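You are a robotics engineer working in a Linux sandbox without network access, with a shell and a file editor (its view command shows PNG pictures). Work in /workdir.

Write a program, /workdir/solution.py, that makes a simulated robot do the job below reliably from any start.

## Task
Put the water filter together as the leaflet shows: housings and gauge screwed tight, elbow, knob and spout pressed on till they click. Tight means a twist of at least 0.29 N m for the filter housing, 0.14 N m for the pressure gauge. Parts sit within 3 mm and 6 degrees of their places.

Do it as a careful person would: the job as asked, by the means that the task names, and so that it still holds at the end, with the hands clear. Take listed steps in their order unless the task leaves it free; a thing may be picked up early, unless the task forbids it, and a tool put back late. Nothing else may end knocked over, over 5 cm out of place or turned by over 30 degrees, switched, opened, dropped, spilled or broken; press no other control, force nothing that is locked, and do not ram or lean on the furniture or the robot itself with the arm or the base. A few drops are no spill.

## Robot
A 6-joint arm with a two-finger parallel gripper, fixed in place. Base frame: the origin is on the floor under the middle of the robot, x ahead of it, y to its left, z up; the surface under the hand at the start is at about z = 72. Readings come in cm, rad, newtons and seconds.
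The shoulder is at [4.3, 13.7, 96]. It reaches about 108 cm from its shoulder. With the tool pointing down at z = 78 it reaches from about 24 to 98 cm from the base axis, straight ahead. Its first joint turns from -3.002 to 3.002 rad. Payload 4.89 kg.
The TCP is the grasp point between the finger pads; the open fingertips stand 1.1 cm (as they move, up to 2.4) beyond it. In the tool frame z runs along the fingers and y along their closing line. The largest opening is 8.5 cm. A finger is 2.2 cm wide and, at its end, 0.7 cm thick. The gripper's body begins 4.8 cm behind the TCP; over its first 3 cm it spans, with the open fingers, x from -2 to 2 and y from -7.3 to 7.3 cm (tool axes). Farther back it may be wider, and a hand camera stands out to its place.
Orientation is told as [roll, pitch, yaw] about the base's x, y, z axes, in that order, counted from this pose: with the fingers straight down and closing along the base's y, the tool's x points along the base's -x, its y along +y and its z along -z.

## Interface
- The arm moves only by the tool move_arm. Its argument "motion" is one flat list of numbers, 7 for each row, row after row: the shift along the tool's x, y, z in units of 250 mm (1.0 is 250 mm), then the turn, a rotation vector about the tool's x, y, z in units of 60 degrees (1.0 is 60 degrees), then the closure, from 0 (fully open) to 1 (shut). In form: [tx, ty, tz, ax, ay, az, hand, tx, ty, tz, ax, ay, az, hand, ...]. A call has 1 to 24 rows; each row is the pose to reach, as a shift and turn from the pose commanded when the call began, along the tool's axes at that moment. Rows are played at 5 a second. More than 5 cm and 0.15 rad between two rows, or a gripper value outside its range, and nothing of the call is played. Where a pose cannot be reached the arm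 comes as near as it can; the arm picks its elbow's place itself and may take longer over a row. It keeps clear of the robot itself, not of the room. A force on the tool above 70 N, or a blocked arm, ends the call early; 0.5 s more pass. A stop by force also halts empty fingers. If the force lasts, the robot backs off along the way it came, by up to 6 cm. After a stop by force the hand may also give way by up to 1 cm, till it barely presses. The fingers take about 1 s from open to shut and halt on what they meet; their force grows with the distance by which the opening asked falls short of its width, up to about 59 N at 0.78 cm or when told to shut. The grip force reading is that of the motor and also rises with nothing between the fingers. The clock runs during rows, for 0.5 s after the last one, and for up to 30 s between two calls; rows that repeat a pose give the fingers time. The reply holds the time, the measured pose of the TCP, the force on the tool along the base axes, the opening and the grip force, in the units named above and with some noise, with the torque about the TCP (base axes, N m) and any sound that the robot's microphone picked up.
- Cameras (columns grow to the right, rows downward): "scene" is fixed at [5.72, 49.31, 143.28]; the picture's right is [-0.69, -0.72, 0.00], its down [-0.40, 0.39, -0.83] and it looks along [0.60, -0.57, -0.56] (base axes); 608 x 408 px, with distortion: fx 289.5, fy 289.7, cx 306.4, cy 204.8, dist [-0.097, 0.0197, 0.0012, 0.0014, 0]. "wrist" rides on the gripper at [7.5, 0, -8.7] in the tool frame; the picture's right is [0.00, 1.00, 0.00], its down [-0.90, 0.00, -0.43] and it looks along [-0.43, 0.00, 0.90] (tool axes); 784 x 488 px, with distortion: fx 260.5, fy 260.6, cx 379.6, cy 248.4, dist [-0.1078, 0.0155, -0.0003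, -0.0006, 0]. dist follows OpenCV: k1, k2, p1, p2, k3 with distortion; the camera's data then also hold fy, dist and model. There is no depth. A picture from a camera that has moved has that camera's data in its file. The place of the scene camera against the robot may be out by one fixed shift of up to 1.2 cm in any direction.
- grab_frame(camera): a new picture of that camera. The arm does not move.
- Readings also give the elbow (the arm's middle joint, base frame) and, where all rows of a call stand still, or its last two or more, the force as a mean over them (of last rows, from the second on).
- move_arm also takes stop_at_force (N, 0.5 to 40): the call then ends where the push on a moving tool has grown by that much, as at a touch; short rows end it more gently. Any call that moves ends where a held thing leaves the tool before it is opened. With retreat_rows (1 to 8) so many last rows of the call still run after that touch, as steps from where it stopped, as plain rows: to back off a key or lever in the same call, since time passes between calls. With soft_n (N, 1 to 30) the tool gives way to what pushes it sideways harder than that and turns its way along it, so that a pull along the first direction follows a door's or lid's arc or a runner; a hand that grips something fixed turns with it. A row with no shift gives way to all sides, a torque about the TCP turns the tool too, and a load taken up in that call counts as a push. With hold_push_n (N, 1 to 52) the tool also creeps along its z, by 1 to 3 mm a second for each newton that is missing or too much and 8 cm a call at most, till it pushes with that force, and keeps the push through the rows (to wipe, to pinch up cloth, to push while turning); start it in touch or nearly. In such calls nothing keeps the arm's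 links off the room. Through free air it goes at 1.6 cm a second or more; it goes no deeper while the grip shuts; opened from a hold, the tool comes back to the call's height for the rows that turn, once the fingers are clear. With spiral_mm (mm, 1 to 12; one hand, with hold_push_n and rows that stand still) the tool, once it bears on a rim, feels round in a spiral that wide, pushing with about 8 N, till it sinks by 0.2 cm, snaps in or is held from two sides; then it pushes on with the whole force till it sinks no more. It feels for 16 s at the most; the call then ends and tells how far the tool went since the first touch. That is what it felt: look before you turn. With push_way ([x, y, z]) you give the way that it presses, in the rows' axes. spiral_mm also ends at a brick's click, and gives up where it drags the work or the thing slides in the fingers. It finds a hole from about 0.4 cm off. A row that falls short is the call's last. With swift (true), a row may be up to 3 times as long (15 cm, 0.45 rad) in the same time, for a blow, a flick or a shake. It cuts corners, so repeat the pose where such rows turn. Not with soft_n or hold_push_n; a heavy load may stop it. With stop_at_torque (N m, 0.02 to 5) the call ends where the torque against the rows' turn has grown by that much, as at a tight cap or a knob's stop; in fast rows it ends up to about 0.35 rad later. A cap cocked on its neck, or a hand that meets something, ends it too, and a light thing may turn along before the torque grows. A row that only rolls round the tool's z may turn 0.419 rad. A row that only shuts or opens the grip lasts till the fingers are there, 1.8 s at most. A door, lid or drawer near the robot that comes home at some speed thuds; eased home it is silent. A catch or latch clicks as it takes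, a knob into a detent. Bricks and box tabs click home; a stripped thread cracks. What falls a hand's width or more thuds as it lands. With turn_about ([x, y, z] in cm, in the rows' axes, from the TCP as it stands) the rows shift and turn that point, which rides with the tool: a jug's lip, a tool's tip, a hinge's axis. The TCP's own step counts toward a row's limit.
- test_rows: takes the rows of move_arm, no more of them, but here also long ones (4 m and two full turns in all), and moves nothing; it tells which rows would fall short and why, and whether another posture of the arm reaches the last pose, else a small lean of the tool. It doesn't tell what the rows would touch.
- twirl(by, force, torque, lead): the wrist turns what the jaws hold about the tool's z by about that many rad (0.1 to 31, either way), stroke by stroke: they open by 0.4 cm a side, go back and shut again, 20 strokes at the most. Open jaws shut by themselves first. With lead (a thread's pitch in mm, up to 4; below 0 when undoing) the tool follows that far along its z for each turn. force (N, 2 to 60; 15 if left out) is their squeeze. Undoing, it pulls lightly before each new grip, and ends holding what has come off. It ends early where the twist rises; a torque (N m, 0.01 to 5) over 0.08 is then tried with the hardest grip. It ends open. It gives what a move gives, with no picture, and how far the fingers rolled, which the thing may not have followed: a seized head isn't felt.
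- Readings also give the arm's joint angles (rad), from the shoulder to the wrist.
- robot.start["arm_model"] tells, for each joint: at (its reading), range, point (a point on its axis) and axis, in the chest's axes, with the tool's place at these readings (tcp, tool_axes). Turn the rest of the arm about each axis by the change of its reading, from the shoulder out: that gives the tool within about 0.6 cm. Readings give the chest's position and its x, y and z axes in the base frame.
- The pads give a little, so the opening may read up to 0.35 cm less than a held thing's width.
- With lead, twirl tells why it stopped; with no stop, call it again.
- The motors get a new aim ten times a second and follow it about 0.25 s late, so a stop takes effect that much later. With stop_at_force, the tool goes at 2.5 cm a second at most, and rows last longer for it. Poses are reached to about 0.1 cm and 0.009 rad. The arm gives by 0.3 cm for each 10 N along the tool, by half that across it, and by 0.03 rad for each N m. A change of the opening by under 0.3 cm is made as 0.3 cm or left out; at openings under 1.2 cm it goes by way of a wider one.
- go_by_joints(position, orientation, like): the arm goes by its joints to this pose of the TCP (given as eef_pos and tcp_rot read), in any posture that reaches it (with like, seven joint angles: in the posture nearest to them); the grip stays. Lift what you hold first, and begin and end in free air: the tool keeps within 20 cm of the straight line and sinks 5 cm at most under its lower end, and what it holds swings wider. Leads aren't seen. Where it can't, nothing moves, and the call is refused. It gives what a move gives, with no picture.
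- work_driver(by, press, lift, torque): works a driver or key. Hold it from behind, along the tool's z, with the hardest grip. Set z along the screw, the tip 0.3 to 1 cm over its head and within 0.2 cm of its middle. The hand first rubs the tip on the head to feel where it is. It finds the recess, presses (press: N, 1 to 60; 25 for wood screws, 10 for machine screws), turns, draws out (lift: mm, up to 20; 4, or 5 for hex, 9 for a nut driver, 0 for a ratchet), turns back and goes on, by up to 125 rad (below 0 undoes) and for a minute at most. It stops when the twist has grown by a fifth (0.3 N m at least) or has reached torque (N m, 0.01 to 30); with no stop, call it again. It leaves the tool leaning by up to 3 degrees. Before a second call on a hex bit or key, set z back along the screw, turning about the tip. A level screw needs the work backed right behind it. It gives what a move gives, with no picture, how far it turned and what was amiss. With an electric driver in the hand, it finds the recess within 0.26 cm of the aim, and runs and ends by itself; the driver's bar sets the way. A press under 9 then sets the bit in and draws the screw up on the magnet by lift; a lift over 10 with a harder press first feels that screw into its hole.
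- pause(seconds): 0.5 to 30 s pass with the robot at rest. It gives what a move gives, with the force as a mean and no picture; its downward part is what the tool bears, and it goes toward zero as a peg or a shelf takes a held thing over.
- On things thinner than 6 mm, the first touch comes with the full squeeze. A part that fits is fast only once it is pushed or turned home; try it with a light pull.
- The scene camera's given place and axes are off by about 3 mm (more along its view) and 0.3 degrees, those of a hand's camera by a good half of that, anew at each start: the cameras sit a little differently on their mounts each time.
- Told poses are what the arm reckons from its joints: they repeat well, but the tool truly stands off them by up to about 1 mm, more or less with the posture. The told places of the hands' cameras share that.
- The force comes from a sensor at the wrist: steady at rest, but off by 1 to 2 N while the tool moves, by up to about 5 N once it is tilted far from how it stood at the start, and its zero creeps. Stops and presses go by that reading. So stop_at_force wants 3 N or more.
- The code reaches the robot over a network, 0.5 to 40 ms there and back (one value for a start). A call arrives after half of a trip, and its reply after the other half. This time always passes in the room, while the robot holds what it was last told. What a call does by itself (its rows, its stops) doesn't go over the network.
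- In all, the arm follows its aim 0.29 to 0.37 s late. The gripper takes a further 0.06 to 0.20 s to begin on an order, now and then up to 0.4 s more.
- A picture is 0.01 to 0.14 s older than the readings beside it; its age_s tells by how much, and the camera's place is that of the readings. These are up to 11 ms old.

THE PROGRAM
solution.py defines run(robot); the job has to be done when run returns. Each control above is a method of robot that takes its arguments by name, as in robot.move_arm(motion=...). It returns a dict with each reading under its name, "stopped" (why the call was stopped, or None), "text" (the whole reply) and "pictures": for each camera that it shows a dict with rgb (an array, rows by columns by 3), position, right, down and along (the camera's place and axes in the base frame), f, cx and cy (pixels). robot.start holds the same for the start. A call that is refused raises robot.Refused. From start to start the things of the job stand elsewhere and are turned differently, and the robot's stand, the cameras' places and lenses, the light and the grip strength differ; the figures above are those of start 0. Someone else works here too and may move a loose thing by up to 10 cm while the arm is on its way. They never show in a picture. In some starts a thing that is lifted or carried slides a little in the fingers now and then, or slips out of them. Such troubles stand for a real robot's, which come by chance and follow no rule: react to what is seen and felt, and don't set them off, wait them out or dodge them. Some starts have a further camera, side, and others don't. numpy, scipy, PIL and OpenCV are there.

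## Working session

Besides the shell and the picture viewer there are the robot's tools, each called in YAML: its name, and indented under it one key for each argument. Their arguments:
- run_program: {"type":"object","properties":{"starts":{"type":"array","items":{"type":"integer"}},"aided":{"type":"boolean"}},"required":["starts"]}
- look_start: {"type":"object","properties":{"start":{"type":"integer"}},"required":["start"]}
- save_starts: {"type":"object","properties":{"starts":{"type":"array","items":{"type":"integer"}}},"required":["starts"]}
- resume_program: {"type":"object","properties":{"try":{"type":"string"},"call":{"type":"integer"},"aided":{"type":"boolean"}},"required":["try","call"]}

Start 0 reads:
time: 0.0
eef_pos: [52.58, 19.32, 106.91]
tcp_rot: [0.0, 0.0, 0.0]
contact_force: [0.0, 0.0, 0.0]
moment: [0.0, 0.0, 0.0]
gripper_width: 8.51
finger_force: 0.0
joint angles: [0.124, 0.003, 0.0, 1.758, 1.761, 1.571, 0.124]
elbow: [6.0, 0.69, 138.51]
chest position: [-0.01, -0.01, 96.0]
chest axes: [[1.0, 0.0, 0.0], [0.0, 1.0, 0.0], [0.0, 0.0, 1.0]]
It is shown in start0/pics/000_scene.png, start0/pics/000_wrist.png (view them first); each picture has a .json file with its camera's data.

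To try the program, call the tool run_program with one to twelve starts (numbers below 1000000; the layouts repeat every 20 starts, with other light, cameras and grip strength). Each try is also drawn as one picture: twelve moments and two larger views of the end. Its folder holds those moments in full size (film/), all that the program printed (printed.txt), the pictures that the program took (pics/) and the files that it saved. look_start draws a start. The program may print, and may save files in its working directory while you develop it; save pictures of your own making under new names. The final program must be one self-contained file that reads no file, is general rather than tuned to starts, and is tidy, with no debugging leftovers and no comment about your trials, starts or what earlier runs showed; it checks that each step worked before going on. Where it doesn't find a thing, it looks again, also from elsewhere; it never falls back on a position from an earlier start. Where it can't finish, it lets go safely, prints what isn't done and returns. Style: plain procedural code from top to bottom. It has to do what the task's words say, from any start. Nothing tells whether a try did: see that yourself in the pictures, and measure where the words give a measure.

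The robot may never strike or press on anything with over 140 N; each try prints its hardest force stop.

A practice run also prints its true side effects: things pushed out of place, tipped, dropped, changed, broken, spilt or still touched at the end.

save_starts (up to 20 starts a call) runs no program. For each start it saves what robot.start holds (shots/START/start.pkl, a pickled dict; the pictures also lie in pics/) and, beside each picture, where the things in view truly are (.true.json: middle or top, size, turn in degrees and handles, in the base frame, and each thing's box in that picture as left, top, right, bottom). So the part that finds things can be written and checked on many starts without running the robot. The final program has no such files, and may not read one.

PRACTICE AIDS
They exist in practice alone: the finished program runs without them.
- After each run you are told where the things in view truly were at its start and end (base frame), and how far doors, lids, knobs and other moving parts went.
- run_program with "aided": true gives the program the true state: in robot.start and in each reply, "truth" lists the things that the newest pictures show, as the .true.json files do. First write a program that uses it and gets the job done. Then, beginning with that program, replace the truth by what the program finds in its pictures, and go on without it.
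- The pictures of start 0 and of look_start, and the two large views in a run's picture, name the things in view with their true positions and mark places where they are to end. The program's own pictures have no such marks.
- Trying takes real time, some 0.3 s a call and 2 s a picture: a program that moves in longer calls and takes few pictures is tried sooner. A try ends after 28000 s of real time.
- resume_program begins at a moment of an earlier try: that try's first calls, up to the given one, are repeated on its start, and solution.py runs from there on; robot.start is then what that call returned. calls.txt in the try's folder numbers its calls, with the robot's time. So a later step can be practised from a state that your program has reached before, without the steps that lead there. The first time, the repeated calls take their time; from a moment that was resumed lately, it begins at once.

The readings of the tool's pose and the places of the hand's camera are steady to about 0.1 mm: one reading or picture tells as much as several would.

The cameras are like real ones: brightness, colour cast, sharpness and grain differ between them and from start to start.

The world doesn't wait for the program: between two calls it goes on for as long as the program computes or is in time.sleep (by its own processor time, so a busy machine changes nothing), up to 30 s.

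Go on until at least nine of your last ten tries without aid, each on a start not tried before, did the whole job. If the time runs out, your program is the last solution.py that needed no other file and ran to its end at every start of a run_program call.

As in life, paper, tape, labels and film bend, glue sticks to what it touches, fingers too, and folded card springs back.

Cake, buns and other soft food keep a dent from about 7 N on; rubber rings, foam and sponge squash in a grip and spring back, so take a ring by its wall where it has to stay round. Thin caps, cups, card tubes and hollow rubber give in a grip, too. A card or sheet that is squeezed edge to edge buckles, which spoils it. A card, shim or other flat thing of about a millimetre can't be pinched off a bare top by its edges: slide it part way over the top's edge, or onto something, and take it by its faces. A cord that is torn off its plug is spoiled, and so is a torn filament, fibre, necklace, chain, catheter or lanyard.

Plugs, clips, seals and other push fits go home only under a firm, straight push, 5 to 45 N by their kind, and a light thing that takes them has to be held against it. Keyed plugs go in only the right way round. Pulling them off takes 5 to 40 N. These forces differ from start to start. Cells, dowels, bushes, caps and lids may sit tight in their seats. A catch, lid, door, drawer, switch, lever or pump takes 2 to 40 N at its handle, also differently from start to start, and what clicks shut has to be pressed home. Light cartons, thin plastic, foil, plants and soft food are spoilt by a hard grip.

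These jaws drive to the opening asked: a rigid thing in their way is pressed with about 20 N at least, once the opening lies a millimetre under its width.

```bash
cd /workdir; ls -laR . | head -50; cat start0/pics/*.json; nproc; free -g; python3 -c "import cv2, scipy, numpy; print(cv2.__version__, scipy.__version__, numpy.__version__)"; pip list 2>/dev/null
```

```text
.:
total 16
drwxr-xr-x  4 agent agent 4096 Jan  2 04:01 .
drwxr-xr-x 22 root  root  4096 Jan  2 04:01 ..
drwxr-xr-x  2 agent agent 4096 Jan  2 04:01 pics
drwxr-xr-x  3 agent agent 4096 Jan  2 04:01 start0

./pics:
total 8
drwxr-xr-x 2 agent agent 4096 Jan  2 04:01 .
drwxr-xr-x 4 agent agent 4096 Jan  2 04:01 ..

./start0:
total 12
drwxr-xr-x 3 agent agent 4096 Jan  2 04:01 .
drwxr-xr-x 4 agent agent 4096 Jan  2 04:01 ..
drwxr-xr-x 2 agent agent 4096 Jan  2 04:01 pics

./start0/pics:
total 940
drwxr-xr-x 2 agent agent   4096 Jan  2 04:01 .
drwxr-xr-x 3 agent agent   4096 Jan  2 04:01 ..
-rw-r--r-- 1 agent agent    273 Jan  1  1970 000_scene.json
-rw-r--r-- 1 agent agent 357147 Jan  1  1970 000_scene.png
-rw-r--r-- 1 agent agent    271 Jan  1  1970 000_wrist.json
-rw-r--r-- 1 agent agent 583386 Jan  1  1970 000_wrist.png
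{"position": [5.72, 49.31, 143.28], "right": [-0.6931, -0.7208, 0.0], "down": [-0.4038, 0.3883, -0.8283], "along": [0.5971, -0.5741, -0.5603], "f": 289.5, "cx": 306.4, "cy": 204.8, "fy": 289.7, "dist": [-0.097, 0.0197, 0.0012, 0.0014, 0], "model": "radial", "age_s": 0.116}{"position": [44.99, 19.38, 115.53], "right": [0.0003, 1.0, 0.0005], "down": [0.9034, -0.0005, 0.4289], "along": [0.4289, 0.0003, -0.9034], "f": 260.5, "cx": 379.6, "cy": 248.4, "fy": 260.6, "dist": [-0.1078, 0.0155, -0.0003, -0.0006, 0], "model": "radial", "age_s": 0.1}2
               total        used        free      shared  buff/cache   available
Mem:               3           0           3           0           0           3
Swap:              0           0           0
4.12.0 1.16.1 2.3.5
```

View /workdir/start0/pics/000_scene.png

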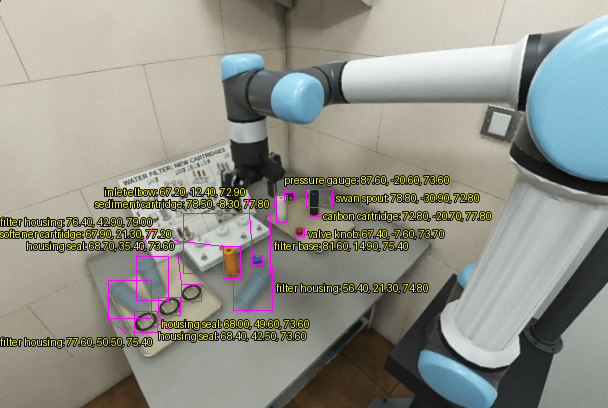

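View /workdir/start0/pics/000_wrist.png

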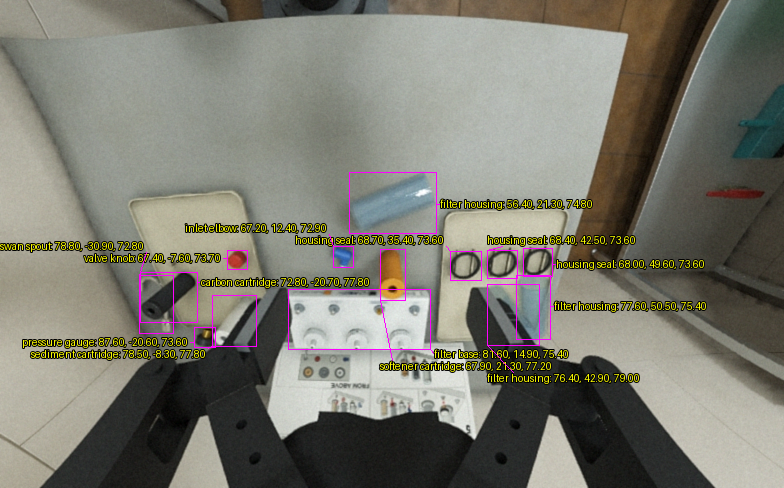

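save_starts:
  starts: [0,1,2,3,4,5,6,7,8,9,10,11,12,13,14,15,16,17,18,19]

```text
shots/0: start.pkl, pics/000_scene.true.json, pics/000_wrist.true.json
shots/1: start.pkl, pics/000_scene.true.json, pics/000_wrist.true.json
shots/2: start.pkl, pics/000_scene.true.json, pics/000_wrist.true.json
shots/3: start.pkl, pics/000_scene.true.json, pics/000_wrist.true.json
shots/4: start.pkl, pics/000_scene.true.json, pics/000_wrist.true.json
shots/5: start.pkl, pics/000_scene.true.json, pics/000_wrist.true.json
shots/6: start.pkl, pics/000_scene.true.json, pics/000_wrist.true.json
shots/7: start.pkl, pics/000_scene.true.json, pics/000_wrist.true.json, pics/000_side.true.json
shots/8: start.pkl, pics/000_scene.true.json, pics/000_wrist.true.json
shots/9: start.pkl, pics/000_scene.true.json, pics/000_wrist.true.json
shots/10: start.pkl, pics/000_scene.true.json, pics/000_wrist.true.json
shots/11: start.pkl, pics/000_scene.true.json, pics/000_wrist.true.json
shots/12: start.pkl, pics/000_scene.true.json, pics/000_wrist.true.json
shots/13: start.pkl, pics/000_scene.true.json, pics/000_wrist.true.json, pics/000_side.true.json
shots/14: start.pkl, pics/000_scene.true.json, pics/000_wrist.true.json
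shots/15: start.pkl, pics/000_scene.true.json, pics/000_wrist.true.json
shots/16: start.pkl, pics/000_scene.true.json, pics/000_wrist.true.json
shots/17: start.pkl, pics/000_scene.true.json, pics/000_wrist.true.json
shots/18: start.pkl, pics/000_scene.true.json, pics/000_wrist.true.json
shots/19: start.pkl, pics/000_scene.true.json, pics/000_wrist.true.json
```

```bash
cd /workdir; ls shots/0 shots/0/pics; cat shots/0/pics/000_wrist.true.json; python3 -c "
import pickle
d=pickle.load(open('shots/0/start.pkl','rb'))
for k,v in d.items():
    if k=='pictures':
        for c,p in v.items(): print(c,{a:(b if a!='rgb' else b.shape) for a,b in p.items()})
    else: print(k,':',v)
"
```

```text
shots/0:
pics
start.pkl

shots/0/pics:
000_scene.json
000_scene.png
000_scene.true.json
000_wrist.json
000_wrist.png
000_wrist.true.json
{"time_s": 0.0, "things": [{"name": "filter base", "centre": [81.6, 14.9, 75.4], "size": [28.0, 14.0, 6.8], "yaw": -91.0, "tilt": 0, "foot_top_z": [72.0, 78.8], "box": [288, 289, 430, 349]}, {"name": "housing seal", "centre": [68.0, 49.6, 73.6], "size": [5.8, 5.8, 0.5], "yaw": -87.0, "tilt": 0, "foot_top_z": [73.4, 73.9], "box": [523, 248, 552, 276]}, {"name": "sediment cartridge", "centre": [78.5, -8.3, 77.8], "size": [3.9, 3.9, 10.5], "yaw": -18.0, "tilt": 0, "foot_top_z": [72.6, 83.1], "box": [212, 295, 256, 346]}, {"name": "housing seal", "centre": [68.4, 42.5, 73.6], "size": [5.8, 5.8, 0.5], "yaw": -87.0, "tilt": 0, "foot_top_z": [73.4, 73.9], "box": [487, 250, 517, 278]}, {"name": "carbon cartridge", "centre": [72.8, -20.7, 77.8], "size": [3.9, 3.9, 10.5], "yaw": -150.0, "tilt": 0, "foot_top_z": [72.6, 83.1], "box": [140, 272, 197, 322]}, {"name": "housing seal", "centre": [68.7, 35.4, 73.6], "size": [5.8, 5.8, 0.5], "yaw": -87.0, "tilt": 0, "foot_top_z":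 [73.4, 73.9], "box": [450, 251, 481, 280]}, {"name": "softener cartridge", "centre": [67.9, 21.3, 77.2], "size": [3.9, 3.9, 10.5], "yaw": 59.0, "tilt": 0, "foot_top_z": [72.0, 82.5], "box": [380, 249, 405, 300]}, {"name": "filter housing", "centre": [56.4, 21.3, 74.8], "size": [5.6, 5.6, 12.9], "yaw": -161.0, "tilt": 90, "foot_top_z": [72.0, 77.6], "box": [349, 172, 436, 233]}, {"name": "filter housing", "centre": [76.4, 42.9, 79.0], "size": [5.6, 5.6, 12.9], "yaw": -87.0, "tilt": 0, "foot_top_z": [72.6, 85.5], "box": [487, 284, 539, 345]}, {"name": "filter housing", "centre": [77.6, 50.5, 75.4], "size": [5.6, 5.6, 12.9], "yaw": -108.0, "tilt": 90, "foot_top_z": [72.6, 78.2], "box": [516, 275, 550, 339]}, {"name": "inlet elbow", "centre": [67.2, 12.4, 72.9], "size": [3.3, 2.0, 3.2], "yaw": 160.0, "tilt": 90, "foot_top_z": [71.8, 74.1], "box": [333, 246, 353, 267]}, {"name": "pressure gauge", "centre": [87.6, -20.6, 73.6], "size": [4.0, 4.0, 3.4], "yaw": 65.0, "tilt": 60, "foot_top_z": [70.7, 76.5], "box": [194, 327, 215, 347]}, {"name": "valve knob", "centre": [67.4, -7.6, 73.7], "size": [3.0, 3.0, 2.2], "yaw": -1.0, "tilt": 0, "foot_top_z": [72.6, 74.8], "box": [227, 250, 247, 269]}, {"name": "swan spout", "centre": [78.8, -30.9, 72.8], "size": [2.2, 7.1, 13.8], "yaw": 174.0, "tilt": 93, "foot_top_z": [71.3, 74.4], "box": [139, 275, 173, 333]}]}stopped : None
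text : time: 0.0
eef_pos: [52.58, 19.32, 106.91]
tcp_rot: [0.0, 0.0, 0.0]
contact_force: [0.0, 0.0, 0.0]
moment: [0.0, 0.0, 0.0]
gripper_width: 8.51
finger_force: 0.0
joint angles: [0.124, 0.003, 0.0, 1.758, 1.761, 1.571, 0.124]
elbow: [6.0, 0.69, 138.51]
chest position: [-0.01, -0.01, 96.0]
chest axes: [[1.0, 0.0, 0.0], [0.0, 1.0, 0.0], [0.0, 0.0, 1.0]]
time : 0.0
eef_pos : [52.58, 19.32, 106.91]
tcp_rot : [0.0, 0.0, 0.0]
contact_force : [0.0, 0.0, 0.0]
moment : [0.0, 0.0, 0.0]
gripper_width : 8.51
finger_force : 0.0
joint angles : [0.124, 0.003, 0.0, 1.758, 1.761, 1.571, 0.124]
elbow : [6.0, 0.69, 138.51]
chest position : [-0.01, -0.01, 96.0]
chest axes : [[1.0, 0.0, 0.0], [0.0, 1.0, 0.0], [0.0, 0.0, 1.0]]
scene {'position': array([  5.72,  49.31, 143.28]), 'right': array([-0.6931, -0.7208,  0.    ]), 'down': array([-0.4038,  0.3883, -0.8283]), 'along': array([ 0.5971, -0.5741, -0.5603]), 'f': 289.5, 'cx': 306.4, 'cy': 204.8, 'fy': 289.7, 'dist': array([-0.097 ,  0.0197,  0.0012,  0.0014,  0.    ]), 'model': 'radial', 'age_s': 0.116, 'rgb': (408, 608, 3)}
wrist {'position': array([ 44.99,  19.38, 115.53]), 'right': array([3.e-04, 1.e+00, 5.e-04]), 'down': array([ 9.034e-01, -5.000e-04,  4.289e-01]), 'along': array([ 4.289e-01,  3.000e-04, -9.034e-01]), 'f': 260.5, 'cx': 379.6, 'cy': 248.4, 'fy': 260.6, 'dist': array([-0.1078,  0.0155, -0.0003, -0.0006,  0.    ]), 'model': 'radial', 'age_s': 0.1, 'rgb': (488, 784, 3)}
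arm_model : {'at': [0.12427, 0.00297, 0.0, 1.75737, 1.76034, 1.5708, 0.12462], 'range': [[-2.96706, 2.96706], [-1.65806, 1.95477], [0.0, 0.0], [0.03491, 2.86234], [-1.15192, 4.76475], [-2.96706, 2.96706], [-3.05433, 3.05433]], 'point': [[6.0, 0.0, 0.0], [4.29, 13.69, 0.0], [4.29, 13.69, 0.0], [6.04, 0.71, 42.5], [44.24, 5.48, 35.11], [42.67, 18.08, 35.11], [52.59, 19.32, 25.11]], 'axis': [[0.0, 0.0, 1.0], [-0.1239, 0.9923, 0.0], [0.0, 0.0, 0.0], [-0.1239, 0.9923, 0.0], [0.1239, -0.9923, 0.0], [-0.9923, -0.1239, 0.0], [0.0, 0.0, -1.0]], 'slides': [False, False, False, False, False, False, False], 'tcp': [52.59, 19.32, 10.91], 'tool_axes': [[-1.0, 0.0004, 0.0], [0.0004, 1.0, 0.0], [0.0, 0.0, -1.0]]}
```

```bash
cd /workdir; python3 -c "
import json,pickle
for s in range(20):
    d=pickle.load(open(f'shots/{s}/start.pkl','rb'))
    print('==',s,d['eef_pos'],d['tcp_rot'],d['chest position'],[ (k,v['rgb'].shape,v['f']) for k,v in d.items() if isinstance(v,dict) and 'rgb' in v])
    T={}
    for c in ['scene','wrist']:
        for t in json.load(open(f'shots/{s}/pics/000_{c}.true.json'))['things']:
            T[(t['name'],tuple(t['centre']))]=t
    for k in sorted(T):
        t=T[k]; print('  %-19s'%t['name'],t['centre'],t['size'],t['yaw'],t['tilt'],t['foot_top_z'][0],{a:b for a,b in t.items() if a not in('name','centre','size','yaw','tilt','foot_top_z','box')} or '')
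" > all_truth.txt; head -100 all_truth.txt; grep == all_truth.txt
```

```text
== 0 [52.58, 19.32, 106.91] [0.0, 0.0, 0.0] [-0.01, -0.01, 96.0] []
  carbon cartridge    [72.8, -20.7, 77.8] [3.9, 3.9, 10.5] -150.0 0 72.6 
  filter base         [81.6, 14.9, 75.4] [28.0, 14.0, 6.8] -91.0 0 72.0 
  filter housing      [56.4, 21.3, 74.8] [5.6, 5.6, 12.9] -161.0 90 72.0 
  filter housing      [76.4, 42.9, 79.0] [5.6, 5.6, 12.9] -87.0 0 72.6 
  filter housing      [77.6, 50.5, 75.4] [5.6, 5.6, 12.9] -108.0 90 72.6 
  housing seal        [68.0, 49.6, 73.6] [5.8, 5.8, 0.5] -87.0 0 73.4 
  housing seal        [68.4, 42.5, 73.6] [5.8, 5.8, 0.5] -87.0 0 73.4 
  housing seal        [68.7, 35.4, 73.6] [5.8, 5.8, 0.5] -87.0 0 73.4 
  inlet elbow         [67.2, 12.4, 72.9] [3.3, 2.0, 3.2] 160.0 90 71.8 
  pressure gauge      [87.6, -20.6, 73.6] [4.0, 4.0, 3.4] 65.0 60 70.7 
  sediment cartridge  [78.5, -8.3, 77.8] [3.9, 3.9, 10.5] -18.0 0 72.6 
  softener cartridge  [67.9, 21.3, 77.2] [3.9, 3.9, 10.5] 59.0 0 72.0 
  swan spout          [78.8, -30.9, 72.8] [2.2, 7.1, 13.8] 174.0 93 71.3 
  valve knob          [67.4, -7.6, 73.7] [3.0, 3.0, 2.2] -1.0 0 72.6 
== 1 [33.1, 35.24, 97.68] [0.0, 0.0, -0.002] [-0.01, -0.01, 96.0] []
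  carbon cartridge    [87.4, -32.5, 77.2] [3.9, 3.9, 10.5] 150.0 0 72.0 
  filter base         [86.3, 11.8, 75.4] [28.0, 14.0, 6.8] -88.0 0 72.0 
  filter housing      [56.1, 22.2, 74.8] [5.6, 5.6, 12.9] 90.0 90 72.0 
  filter housing      [82.2, 42.4, 79.0] [5.6, 5.6, 12.9] -90.0 0 72.6 
  filter housing      [89.8, 42.8, 75.4] [5.6, 5.6, 12.9] 84.0 90 72.6 
  housing seal        [74.2, 35.3, 73.6] [5.8, 5.8, 0.5] -90.0 0 73.4 
  housing seal        [74.2, 42.4, 73.6] [5.8, 5.8, 0.5] -90.0 0 73.4 
  housing seal        [74.2, 49.5, 73.6] [5.8, 5.8, 0.5] -90.0 0 73.4 
  inlet elbow         [74.3, 19.9, 72.9] [3.3, 2.0, 3.2] -14.0 90 71.8 
  pressure gauge      [80.9, -8.4, 74.3] [4.0, 4.0, 3.4] 38.0 0 72.6 
  sediment cartridge  [85.1, -21.9, 77.8] [3.9, 3.9, 10.5] 136.0 0 72.6 
  softener cartridge  [70.5, 13.2, 77.2] [3.9, 3.9, 10.5] -7.0 0 72.0 
  swan spout          [94.9, -18.7, 73.4] [2.2, 7.1, 13.8] -132.0 83 70.8 
  valve knob          [76.1, -20.7, 73.7] [3.0, 3.0, 2.2] -112.0 0 72.6 
== 2 [56.55, -5.42, 101.5] [0.0, 0.0, 0.0] [-0.0, -0.0, 96.0] []
  carbon cartridge    [74.6, -27.3, 77.8] [3.9, 3.9, 10.5] -170.0 0 72.6 
  draining tray       [63.7, -20.6, 72.9] [23.0, 30.0, 1.9] -90.0 0 72.0 
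  filter base         [71.8, 9.4, 75.4] [28.0, 14.0, 6.8] -90.0 0 72.0 
  filter housing      [54.3, 14.9, 74.8] [5.6, 5.6, 12.9] 152.0 90 72.0 
  filter housing      [67.3, 37.1, 79.0] [5.6, 5.6, 12.9] -88.0 0 72.6 
  filter housing      [74.7, 37.7, 75.4] [5.6, 5.6, 12.9] -119.0 90 72.6 
  housing seal        [59.0, 43.9, 73.6] [5.8, 5.8, 0.5] -88.0 0 73.4 
  housing seal        [59.3, 36.8, 73.6] [5.8, 5.8, 0.5] -88.0 0 73.4 
  housing seal        [59.5, 29.7, 73.6] [5.8, 5.8, 0.5] -88.0 0 73.4 
  inlet elbow         [82.7, -31.4, 72.9] [3.3, 2.0, 3.2] 92.0 90 71.8 
  leaflet             [89.2, 12.4, 85.3] [42.0, 19.3, 26.5] -90.0 0 72.0 
  pressure gauge      [55.7, -0.6, 73.7] [4.0, 4.0, 3.4] -73.0 0 72.0 
  sediment cartridge  [58.2, -37.4, 77.2] [3.9, 3.9, 10.5] 45.0 0 72.0 
  softener cartridge  [92.5, -13.9, 77.2] [3.9, 3.9, 10.5] -165.0 0 72.0 
  swan spout          [62.7, -15.0, 73.4] [2.2, 7.1, 13.8] -38.0 93 71.9 
  valve knob          [70.7, -14.1, 73.7] [3.0, 3.0, 2.2] -156.0 0 72.6 
== 3 [58.8, 5.75, 106.1] [0.002, 0.0, 0.0] [0.0, 0.0, 96.01] []
  carbon cartridge    [72.9, -45.3, 77.2] [3.9, 3.9, 10.5] -85.0 0 72.0 
  draining tray       [62.5, 27.6, 72.7] [23.0, 30.0, 1.5] -86.0 0 72.0 
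  filter base         [72.2, -1.6, 75.4] [28.0, 14.0, 6.8] -90.0 0 72.0 
  filter housing      [66.0, 27.8, 79.0] [5.6, 5.6, 12.9] -86.0 0 72.6 
  filter housing      [68.4, 33.1, 75.4] [5.6, 5.6, 12.9] -95.0 90 71.8 
  filter housing      [70.5, 20.6, 79.0] [5.6, 5.6, 12.9] -86.0 0 72.6 
  housing seal        [57.6, 34.4, 73.6] [5.8, 5.8, 0.5] -86.0 0 73.4 
  housing seal        [58.0, 27.3, 73.6] [5.8, 5.8, 0.5] -86.0 0 73.4 
  housing seal        [58.5, 20.1, 73.6] [5.8, 5.8, 0.5] -86.0 0 73.4 
  leaflet             [89.8, 6.3, 85.3] [42.0, 19.3, 26.5] -90.0 0 72.0 
  pressure gauge      [43.4, 4.2, 73.7] [4.0, 4.0, 3.4] -73.0 0 72.0 
  sediment cartridge  [68.5, -30.5, 77.8] [3.9, 3.9, 10.5] 91.0 0 72.6 
  softener cartridge  [59.2, -3.2, 77.2] [3.9, 3.9, 10.5] 165.0 0 72.0 
  swan spout          [63.5, -46.0, 73.6] [2.2, 7.1, 13.8] 60.0 95 70.8 
  valve knob          [68.8, -22.1, 73.7] [3.0, 3.0, 2.2] -9.0 0 72.6 
== 4 [60.88, -19.82, 100.85] [0.0, 0.0, 0.0] [-0.01, 0.02, 96.0] []
  carbon cartridge    [82.2, -44.3, 77.8] [3.9, 3.9, 10.5] 165.0 0 72.6 
  draining tray       [78.7, -35.6, 72.9] [23.0, 30.0, 1.9] -90.0 0 72.0 
  filter base         [86.0, -6.5, 75.4] [28.0, 14.0, 6.8] -95.0 0 72.0 
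  filter housing      [65.7, -6.3, 74.8] [5.6, 5.6, 12.9] 141.0 90 71.6 
  filter housing      [80.9, 22.9, 79.0] [5.6, 5.6, 12.9] -90.0 0 72.6 
  filter housing      [84.9, 30.4, 79.0] [5.6, 5.6, 12.9] -90.0 0 72.6 
  housing seal        [72.9, 22.8, 73.6] [5.8, 5.8, 0.5] -90.0 0 73.4 
  housing seal        [72.9, 30.0, 73.6] [5.8, 5.8, 0.5] -90.0 0 73.4 
  housing seal        [73.0, 15.7, 73.6] [5.8, 5.8, 0.5] -90.0 0 73.4 
  inlet elbow         [98.3, -31.3, 72.9] [3.3, 2.0, 3.2] -15.0 90 71.8 
  pressure gauge      [71.7, -52.8, 73.7] [4.0, 4.0, 3.4] 25.0 0 72.0 
  sediment cartridge  [95.7, -42.2, 77.2] [3.9, 3.9, 10.5] 158.0 0 72.0 
  softener cartridge  [83.7, -33.9, 77.8] [3.9, 3.9, 10.5] 18.0 0 72.6 
  swan spout          [84.2, -50.2, 72.8] [2.2, 7.1, 13.8] -3.0 93 71.3 
  valve knob          [78.0, -25.9, 73.7] [3.0, 3.0, 2.2] 145.0 0 72.6 
== 5 [54.89, 11.38, 101.53] [0.0, 0.0, 0.0] [0.01, 0.0, 95.99] []
  carbon cartridge    [88.1, -17.4, 77.2] [3.9, 3.9, 10.5] -152.0 0 72.0 
  draining tray       [67.3, 38.6, 72.7] [23.0, 30.0, 1.5] -92.0 0 72.0 
  draining tray       [68.0, -19.0, 72.9] [23.0, 30.0, 1.9] -89.0 0 72.0 
  filter base         [77.2, 8.4, 75.4] [28.0, 14.0, 6.8] -90.0 0 72.0 
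  filter housing      [57.9, 14.2, 74.8] [5.6, 5.6, 12.9] 147.0 90 71.3 
  filter housing      [70.8, 38.5, 79.0] [5.6, 5.6, 12.9] -92.0 0 72.6 
  filter housing      [73.0, 46.4, 75.4] [5.6, 5.6, 12.9] -138.0 90 72.6 
  housing seal        [62.5, 31.7, 73.6] [5.8, 5.8, 0.5] -92.0 0 73.4 
  housing seal        [62.8, 38.8, 73.6] [5.8, 5.8, 0.5] -92.0 0 73.4 
  housing seal        [63.1, 45.9, 73.6] [5.8, 5.8, 0.5] -92.0 0 73.4 
  inlet elbow         [72.9, -33.6, 73.5] [3.3, 2.0, 3.2] 72.0 72 71.1 
  pressure gauge      [64.3, -35.8, 73.7] [4.0, 4.0, 3.4] -130.0 0 72.0 
  sediment cartridge  [62.9, 1.5, 77.2] [3.9, 3.9, 10.5] 178.0 0 72.0 
  softener cartridge  [71.2, -14.3, 77.8] [3.9, 3.9, 10.5] -54.0 0 72.6 
  swan spout          [77.5, -36.0, 72.9] [2.2, 7.1, 13.8] 163.0 94 71.3 
  valve knob          [75.4, -22.0, 73.7] [3.0, 3.0, 2.2] -124.0 0 72.6 
== 6 [33.62, -34.3, 98.18] [0.0, 0.002, 0.002] [0.01, -0.0, 95.99] []
  carbon cartridge    [61.9, -31.2, 77.8] [3.9, 3.9, 10.5] 88.0 0 72.6 
  draining tray       [58.7, -35.6, 72.9] [23.0, 30.0, 1.9] -90.0 0 72.0 
  filter base         [67.2, -6.6, 75.4] [28.0, 14.0, 6.8] -90.0 0 72.0 
== 0 [52.58, 19.32, 106.91] [0.0, 0.0, 0.0] [-0.01, -0.01, 96.0] []
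== 1 [33.1, 35.24, 97.68] [0.0, 0.0, -0.002] [-0.01, -0.01, 96.0] []
== 2 [56.55, -5.42, 101.5] [0.0, 0.0, 0.0] [-0.0, -0.0, 96.0] []
== 3 [58.8, 5.75, 106.1] [0.002, 0.0, 0.0] [0.0, 0.0, 96.01] []
== 4 [60.88, -19.82, 100.85] [0.0, 0.0, 0.0] [-0.01, 0.02, 96.0] []
== 5 [54.89, 11.38, 101.53] [0.0, 0.0, 0.0] [0.01, 0.0, 95.99] []
== 6 [33.62, -34.3, 98.18] [0.0, 0.002, 0.002] [0.01, -0.0, 95.99] []
== 7 [56.01, -1.18, 104.5] [0.0, 0.0, 0.0] [-0.0, 0.0, 96.0] []
== 8 [62.72, 10.64, 102.71] [0.0, 0.0, 0.0] [0.0, -0.01, 96.01] []
== 9 [54.16, -29.25, 102.6] [0.0, 0.0, 0.0] [-0.01, -0.0, 95.98] []
== 10 [51.7, 5.44, 106.88] [0.0, 0.0, 0.0] [-0.01, 0.0, 96.0] []
== 11 [44.62, -32.86, 102.55] [0.0, 0.0, 0.0] [-0.01, 0.0, 96.0] []
== 12 [51.94, 21.02, 97.73] [-0.002, -0.002, -0.002] [-0.0, -0.0, 96.0] []
== 13 [56.48, 5.36, 102.63] [0.0, 0.002, 0.002] [0.01, 0.02, 96.02] []
== 14 [39.71, -23.79, 106.35] [0.0, 0.0, 0.0] [-0.01, -0.02, 95.99] []
== 15 [47.87, -3.32, 97.64] [0.0, -0.002, 0.002] [-0.01, -0.0, 96.01] []
== 16 [45.44, -22.63, 107.06] [0.0, 0.002, 0.003] [-0.01, -0.01, 96.01] []
== 17 [60.2, 15.45, 107.09] [0.0, 0.002, -0.002] [0.01, -0.02, 96.01] []
== 18 [60.78, -11.98, 98.92] [-0.002, 0.0, 0.0] [-0.0, 0.0, 96.0] []
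== 19 [48.99, 27.94, 101.66] [0.0, -0.002, 0.0] [0.02, -0.01, 95.99] []
```

```bash
cd /workdir; mkdir -p v; python3 -c "
import cv2,numpy as np
for g in range(0,20,4):
    ims=[cv2.resize(cv2.imread(f'shots/{s}/pics/000_wrist.png'),(784,488)) for s in range(g,g+4)]
    cv2.imwrite(f'v/w{g}.png',np.vstack([np.hstack(ims[:2]),np.hstack(ims[2:])]))
"
```

```text
(no output)
```

View /workdir/v/w0.png

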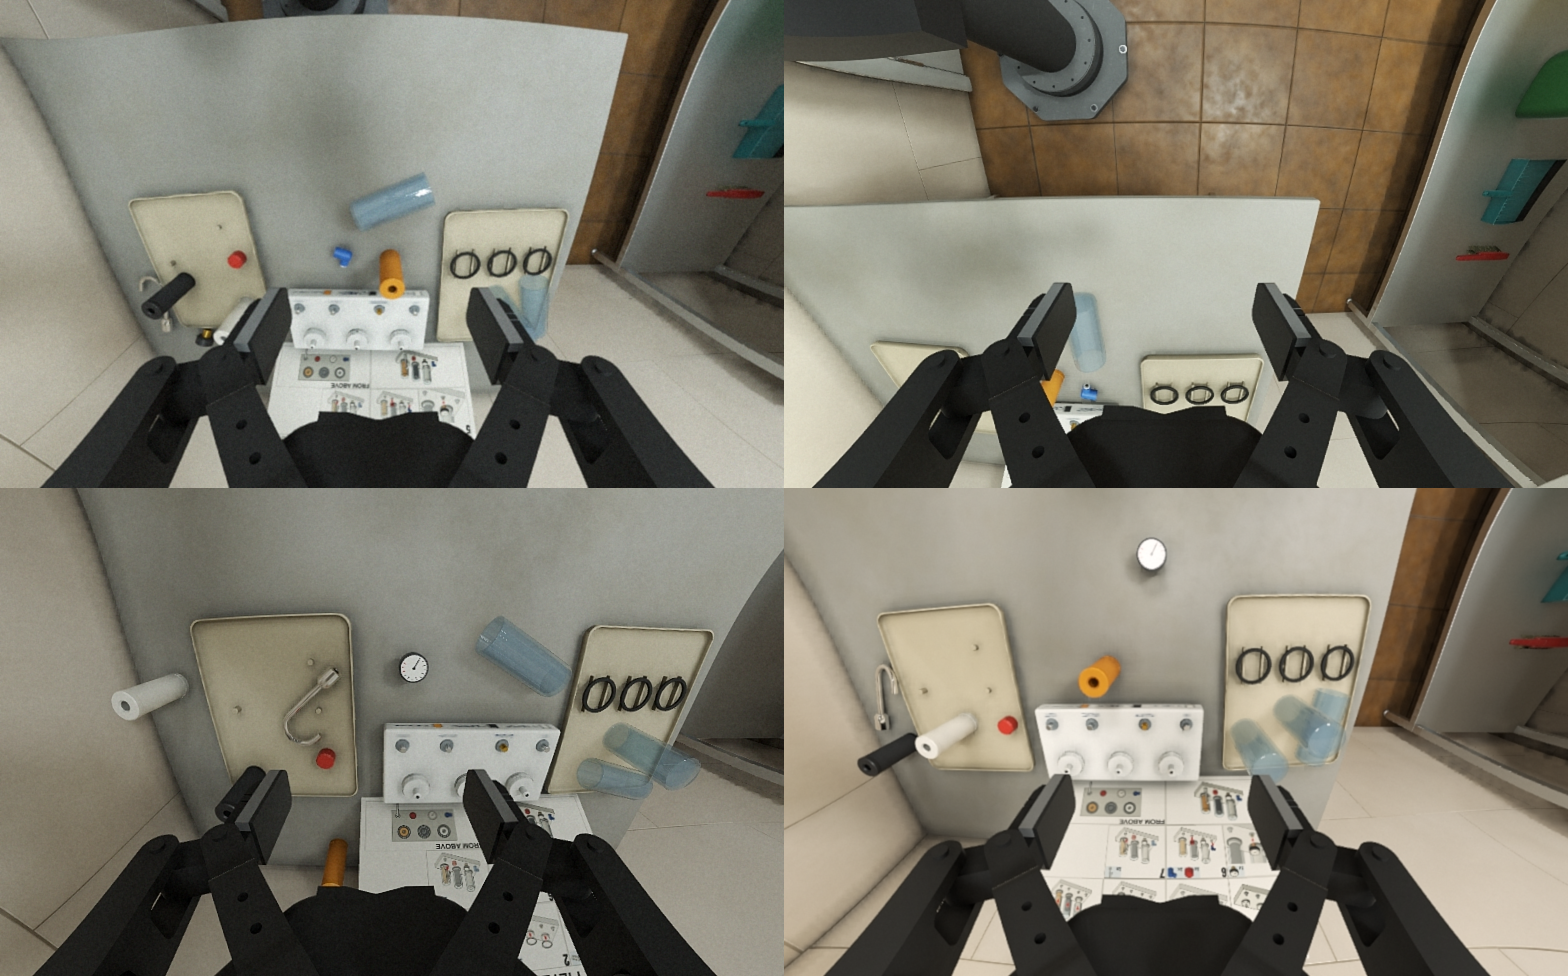

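View /workdir/v/w4.png

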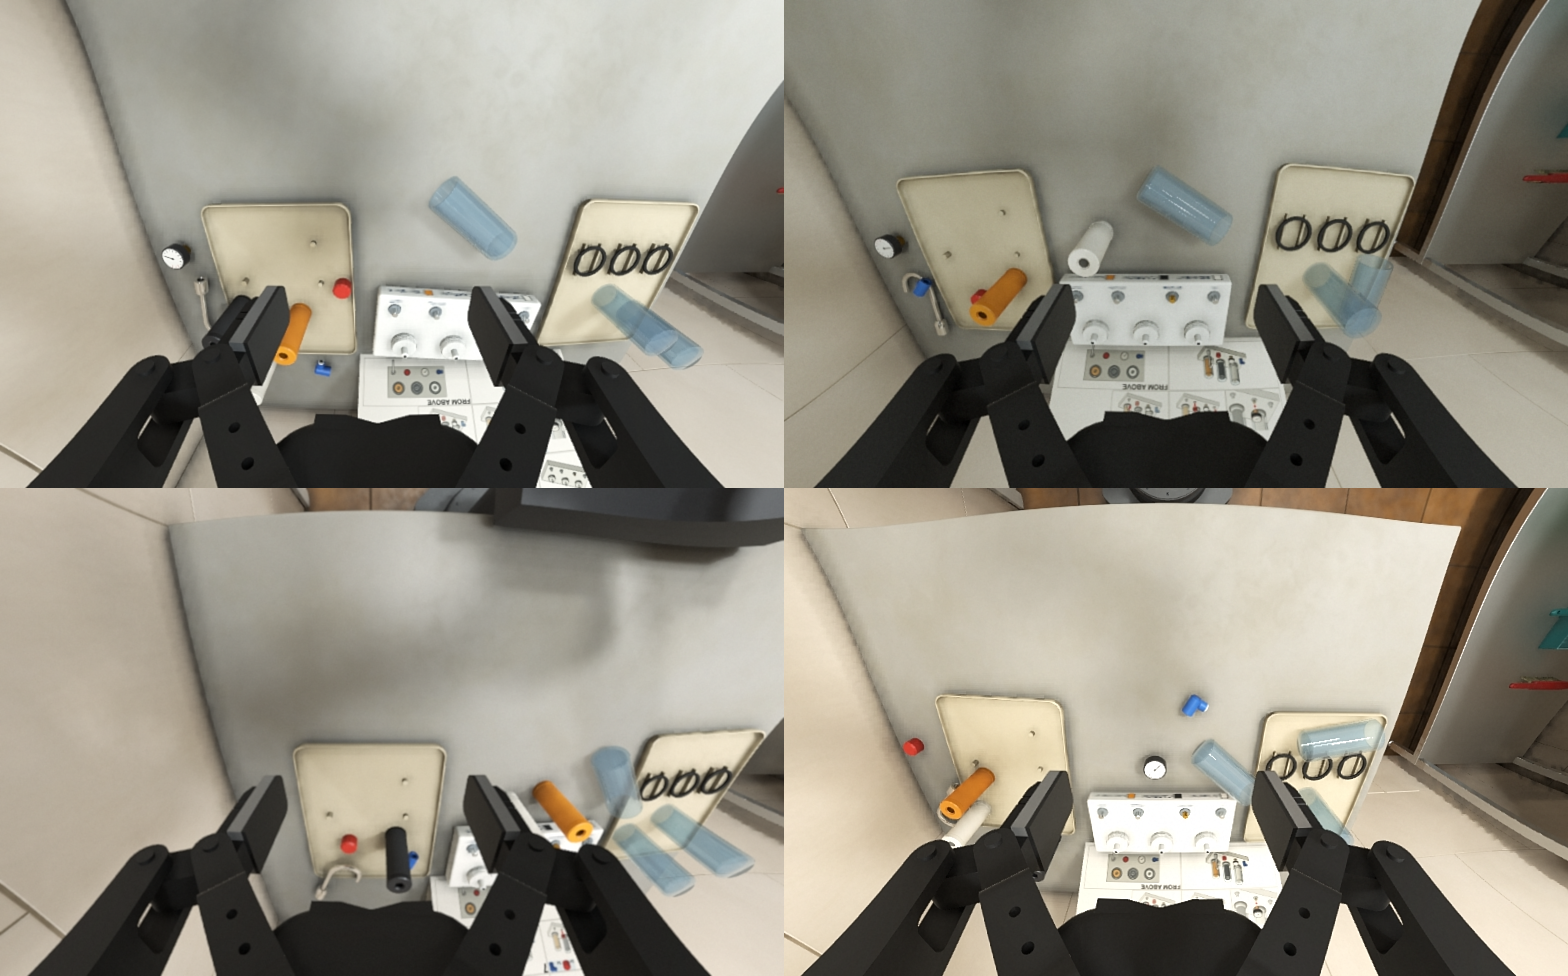

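View /workdir/v/w8.png

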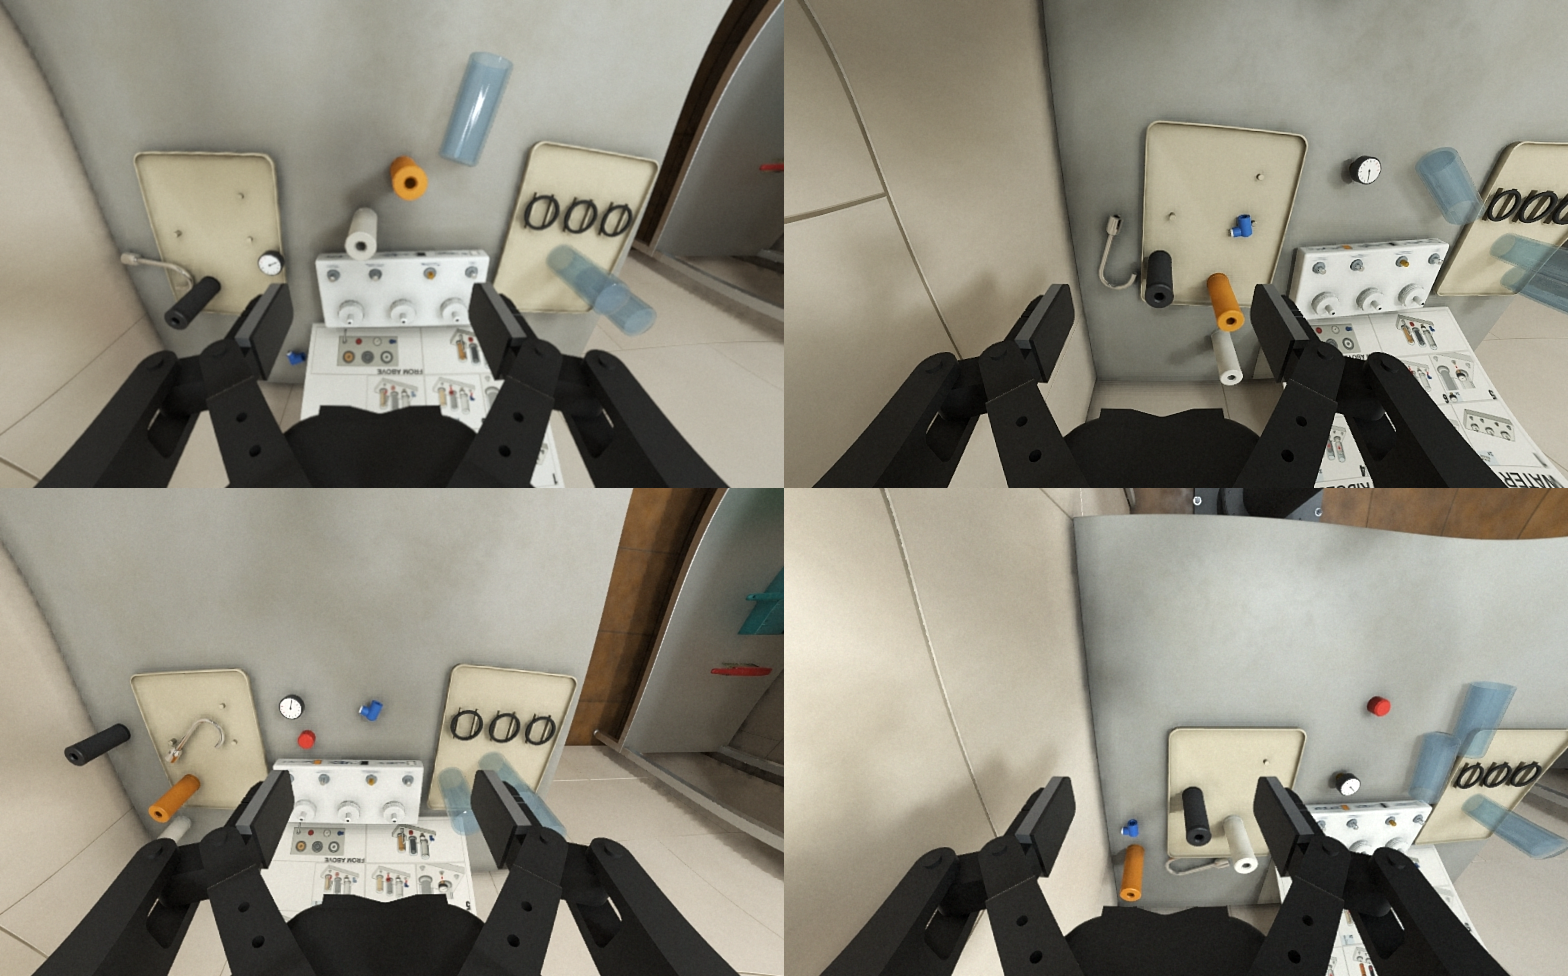

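```bash
cd /workdir; for n in "filter base" "filter housing" "inlet elbow" "pressure gauge" "valve knob" "swan spout" "leaflet"; do echo "$n"; awk -v n="$n" '/^==/{s=$2} index($0,n){ $1="";$2=""; print s, $0}' all_truth.txt | sed -E 's/\] \[[^]]*\]/]/' | paste - - ; done; grep cartridge all_truth.txt | awk '{print $10}' | sort | uniq -c; awk '{print $1,$2}' all_truth.txt | grep -v == | sort | uniq -c
```

```text
filter base
0   [81.6, 14.9, 75.4] -91.0 0 72.0	1   [86.3, 11.8, 75.4] -88.0 0 72.0
2   [71.8, 9.4, 75.4] -90.0 0 72.0	3   [72.2, -1.6, 75.4] -90.0 0 72.0
4   [86.0, -6.5, 75.4] -95.0 0 72.0	5   [77.2, 8.4, 75.4] -90.0 0 72.0
6   [67.2, -6.6, 75.4] -90.0 0 72.0	7   [87.2, -1.6, 75.4] -90.0 0 72.0
8   [81.4, 14.2, 75.4] -89.0 0 72.0	9   [71.0, 8.0, 75.4] -86.0 0 72.0
10   [76.8, -0.7, 75.4] -91.0 0 72.0	11   [77.2, 8.4, 75.4] -90.0 0 72.0
12   [75.7, -7.1, 75.4] -95.0 0 72.0	13   [77.2, 3.4, 75.4] -90.0 0 72.0
14   [82.2, 3.4, 75.4] -90.0 0 72.0	15   [76.5, 3.2, 75.4] -90.0 0 72.0
16   [87.2, 3.4, 75.4] -90.0 0 72.0	17   [77.2, 8.4, 75.4] -90.0 0 72.0
18   [72.2, -6.6, 75.4] -90.0 0 72.0	19   [75.6, 9.0, 75.4] -85.0 0 72.0
filter housing
0   [56.4, 21.3, 74.8] -161.0 90 72.0	0   [76.4, 42.9, 79.0] -87.0 0 72.6
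0   [77.6, 50.5, 75.4] -108.0 90 72.6	1   [56.1, 22.2, 74.8] 90.0 90 72.0
1   [82.2, 42.4, 79.0] -90.0 0 72.6	1   [89.8, 42.8, 75.4] 84.0 90 72.6
2   [54.3, 14.9, 74.8] 152.0 90 72.0	2   [67.3, 37.1, 79.0] -88.0 0 72.6
2   [74.7, 37.7, 75.4] -119.0 90 72.6	3   [66.0, 27.8, 79.0] -86.0 0 72.6
3   [68.4, 33.1, 75.4] -95.0 90 71.8	3   [70.5, 20.6, 79.0] -86.0 0 72.6
4   [65.7, -6.3, 74.8] 141.0 90 71.6	4   [80.9, 22.9, 79.0] -90.0 0 72.6
4   [84.9, 30.4, 79.0] -90.0 0 72.6	5   [57.9, 14.2, 74.8] 147.0 90 71.3
5   [70.8, 38.5, 79.0] -92.0 0 72.6	5   [73.0, 46.4, 75.4] -138.0 90 72.6
6   [50.1, 5.7, 74.8] 127.0 90 71.1	6   [60.1, 23.6, 79.0] -87.0 0 72.6
6   [64.5, 16.3, 79.0] -87.0 0 72.6	7   [67.8, 28.7, 75.4] 22.0 90 72.6
7   [74.1, 9.8, 75.1] -155.0 93 71.9	7   [82.2, 27.4, 79.0] -90.0 0 72.6
8   [53.5, 22.7, 74.8] 75.0 90 72.0	8   [75.9, 42.5, 79.0] -95.0 0 72.6
8   [80.5, 49.6, 79.0] -95.0 0 72.6	9   [53.3, 16.8, 74.8] 141.0 90 71.3
9   [64.7, 38.4, 79.0] -92.0 0 72.6	9   [71.9, 46.1, 79.0] -121.0 0 72.6
10   [70.8, 27.2, 79.0] -94.0 0 72.6	10   [74.3, 19.4, 79.0] -94.0 0 72.6
10   [78.3, 35.0, 79.0] -35.0 0 72.6	11   [51.4, 22.8, 74.8] 97.0 90 71.1
11   [60.8, 17.7, 74.8] 100.0 90 71.0	11   [72.2, 37.4, 79.0] -90.0 0 72.6
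12   [71.8, 23.5, 79.0] -92.0 0 72.6	12   [75.5, 15.8, 79.0] -92.0 0 72.6
12   [76.1, 30.8, 79.0] -92.0 0 72.6	13   [60.4, 13.4, 74.8] -38.0 90 71.6
13   [72.2, 32.4, 79.0] -90.0 0 72.6	13   [80.4, 35.2, 75.4] 104.0 90 72.6
14   [67.4, 3.2, 74.8] 157.0 90 72.0	14   [70.2, 16.7, 78.4] 98.0 0 72.0
14   [76.0, 33.4, 79.0] -92.0 0 72.6	15   [70.0, 32.7, 79.0] -87.0 0 72.6
15   [74.4, 25.4, 79.0] -87.0 0 72.6	15   [95.3, 36.4, 74.8] -32.0 90 72.0
16   [67.7, 9.0, 74.8] -112.0 90 72.0	16   [78.4, 31.6, 79.0] -95.0 0 72.6
16   [83.3, 38.7, 75.4] -28.0 90 72.6	17   [56.4, 16.3, 74.8] 71.0 90 72.0
17   [56.4, 45.4, 79.0] 101.0 0 72.6	17   [71.9, 37.7, 79.0] -89.0 0 72.6
18   [47.1, -9.8, 74.8] 33.0 90 72.0	18   [67.2, 22.4, 79.0] -90.0 0 72.6
18   [71.2, 29.9, 79.0] -90.0 0 72.6	19   [70.8, 38.1, 79.0] -87.0 0 72.6
19   [74.3, 45.9, 79.0] -87.0 0 72.6	19   [88.9, 39.9, 74.8] -10.0 90 71.3
inlet elbow
0   [67.2, 12.4, 72.9] 160.0 90 71.8	1   [74.3, 19.9, 72.9] -14.0 90 71.8
2   [82.7, -31.4, 72.9] 92.0 90 71.8	4   [98.3, -31.3, 72.9] -15.0 90 71.8
5   [72.9, -33.6, 73.5] 72.0 72 71.1	6   [68.0, -28.8, 73.5] 71.0 90 72.4
7   [62.8, 4.0, 72.9] -121.0 90 71.8	8   [99.2, -7.7, 72.9] 27.0 90 71.8
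9   [61.1, -17.0, 73.5] 105.0 90 72.4	10   [59.6, 3.6, 72.9] 65.0 90 71.8
11   [75.5, -39.6, 72.9] 92.0 90 71.8	12   [81.1, -29.8, 73.5] -20.0 90 72.4
13   [70.6, -19.1, 73.5] -137.0 90 72.4	14   [58.7, 0.9, 72.9] -98.0 90 71.8
15   [63.6, 10.2, 72.9] 172.0 90 71.8	16   [60.3, -1.4, 72.9] 75.0 90 71.8
17   [89.7, -32.4, 72.9] 31.0 90 71.8	18   [65.5, -44.8, 73.5] 80.0 90 72.4
19   [56.6, 2.0, 72.9] -103.0 90 71.8	
pressure gauge
0   [87.6, -20.6, 73.6] 65.0 60 70.7	1   [80.9, -8.4, 74.3] 38.0 0 72.6
2   [55.7, -0.6, 73.7] -73.0 0 72.0	3   [43.4, 4.2, 73.7] -73.0 0 72.0
4   [71.7, -52.8, 73.7] 25.0 0 72.0	5   [64.3, -35.8, 73.7] -130.0 0 72.0
6   [54.4, -54.1, 73.7] -9.0 0 72.0	7   [73.4, -2.7, 73.7] -89.0 0 72.0
8   [75.1, -7.2, 74.3] -113.0 0 72.6	9   [51.6, 0.6, 73.7] 143.0 0 72.0
10   [58.5, -9.5, 73.7] -61.0 0 72.0	11   [64.2, 0.7, 73.7] -176.0 0 72.0
12   [71.1, -40.3, 74.3] -174.0 0 72.6	13   [53.4, -3.7, 73.7] -77.0 0 72.0
14   [57.5, 9.5, 73.7] -24.0 0 72.0	15   [63.4, -7.9, 73.7] -133.0 0 72.0
16   [88.8, -15.3, 74.3] 75.0 0 72.6	17   [54.8, 6.3, 73.7] -102.0 0 72.0
18   [63.3, -28.0, 74.3] -18.0 0 72.6	19   [50.5, 13.3, 73.7] 126.0 0 72.0
valve knob
0   [67.4, -7.6, 73.7] -1.0 0 72.6	1   [76.1, -20.7, 73.7] -112.0 0 72.6
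2   [70.7, -14.1, 73.7] -156.0 0 72.6	3   [68.8, -22.1, 73.7] -9.0 0 72.6
4   [78.0, -25.9, 73.7] 145.0 0 72.6	5   [75.4, -22.0, 73.7] -124.0 0 72.6
6   [63.5, -39.6, 73.7] -16.0 0 72.6	7   [70.4, -50.0, 73.1] 77.0 0 72.0
8   [95.3, -14.2, 73.1] -60.0 0 72.0	9   [74.2, -29.1, 73.7] -141.0 0 72.6
10   [65.4, -8.2, 73.1] 33.0 0 72.0	11   [49.7, 2.8, 73.1] -132.0 0 72.0
12   [89.4, -33.0, 73.1] -63.0 0 72.0	13   [69.3, -40.3, 73.1] -85.0 0 72.0
14   [68.9, -8.9, 73.1] -51.0 0 72.0	15   [67.5, -19.1, 73.7] 32.0 0 72.6
16   [84.6, -34.9, 73.7] -19.0 0 72.6	17   [67.1, -39.3, 73.1] -75.0 0 72.0
18   [76.9, -31.6, 73.7] 118.0 0 72.6	19   [81.4, -14.5, 73.7] -26.0 0 72.6
swan spout
0   [78.8, -30.9, 72.8] 174.0 93 71.3	1   [94.9, -18.7, 73.4] -132.0 83 70.8
2   [62.7, -15.0, 73.4] -38.0 93 71.9	3   [63.5, -46.0, 73.6] 60.0 95 70.8
4   [84.2, -50.2, 72.8] -3.0 93 71.3	5   [77.5, -36.0, 72.9] 163.0 94 71.3
6   [74.6, -42.3, 73.8] -179.0 83 71.7	7   [85.8, -46.9, 72.8] -37.0 93 71.3
8   [78.5, -30.5, 73.4] 144.0 84 70.9	9   [66.8, -36.3, 72.8] -9.0 93 71.3
10   [66.3, -29.9, 73.4] -57.0 93 71.9	11   [85.9, -26.0, 72.8] 115.0 93 71.3
12   [72.2, -52.6, 72.8] 6.0 93 71.3	13   [62.3, -14.6, 73.9] 89.0 89 72.6
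14   [81.5, -29.9, 73.4] -42.0 93 71.9	15   [68.6, -42.5, 72.8] 156.0 93 71.3
16   [78.9, -41.2, 72.8] -176.0 93 71.3	17   [68.9, -31.1, 73.9] -94.0 89 72.6
18   [77.0, -49.4, 72.8] 6.0 93 71.3	19   [70.6, -15.4, 73.4] -5.0 93 71.9
leaflet
2   12.4, 85.3] -90.0 0 72.0	3   6.3, 85.3] -90.0 0 72.0
8   18.1, 85.3] -90.0 0 72.0	17   13.4, 85.3] -89.0 0 72.0
18   -3.7, 85.3] -89.0 0 72.0	
     60 0
     20 carbon cartridge
     17 draining tray
     20 filter base
     60 filter housing
     60 housing seal
     19 inlet elbow
      1 leaflet [89.2,
      1 leaflet [89.8,
      1 leaflet [90.0,
      1 leaflet [94.9,
      1 leaflet [99.8,
     20 pressure gauge
     20 sediment cartridge
     20 softener cartridge
     20 swan spout
     20 valve knob
```

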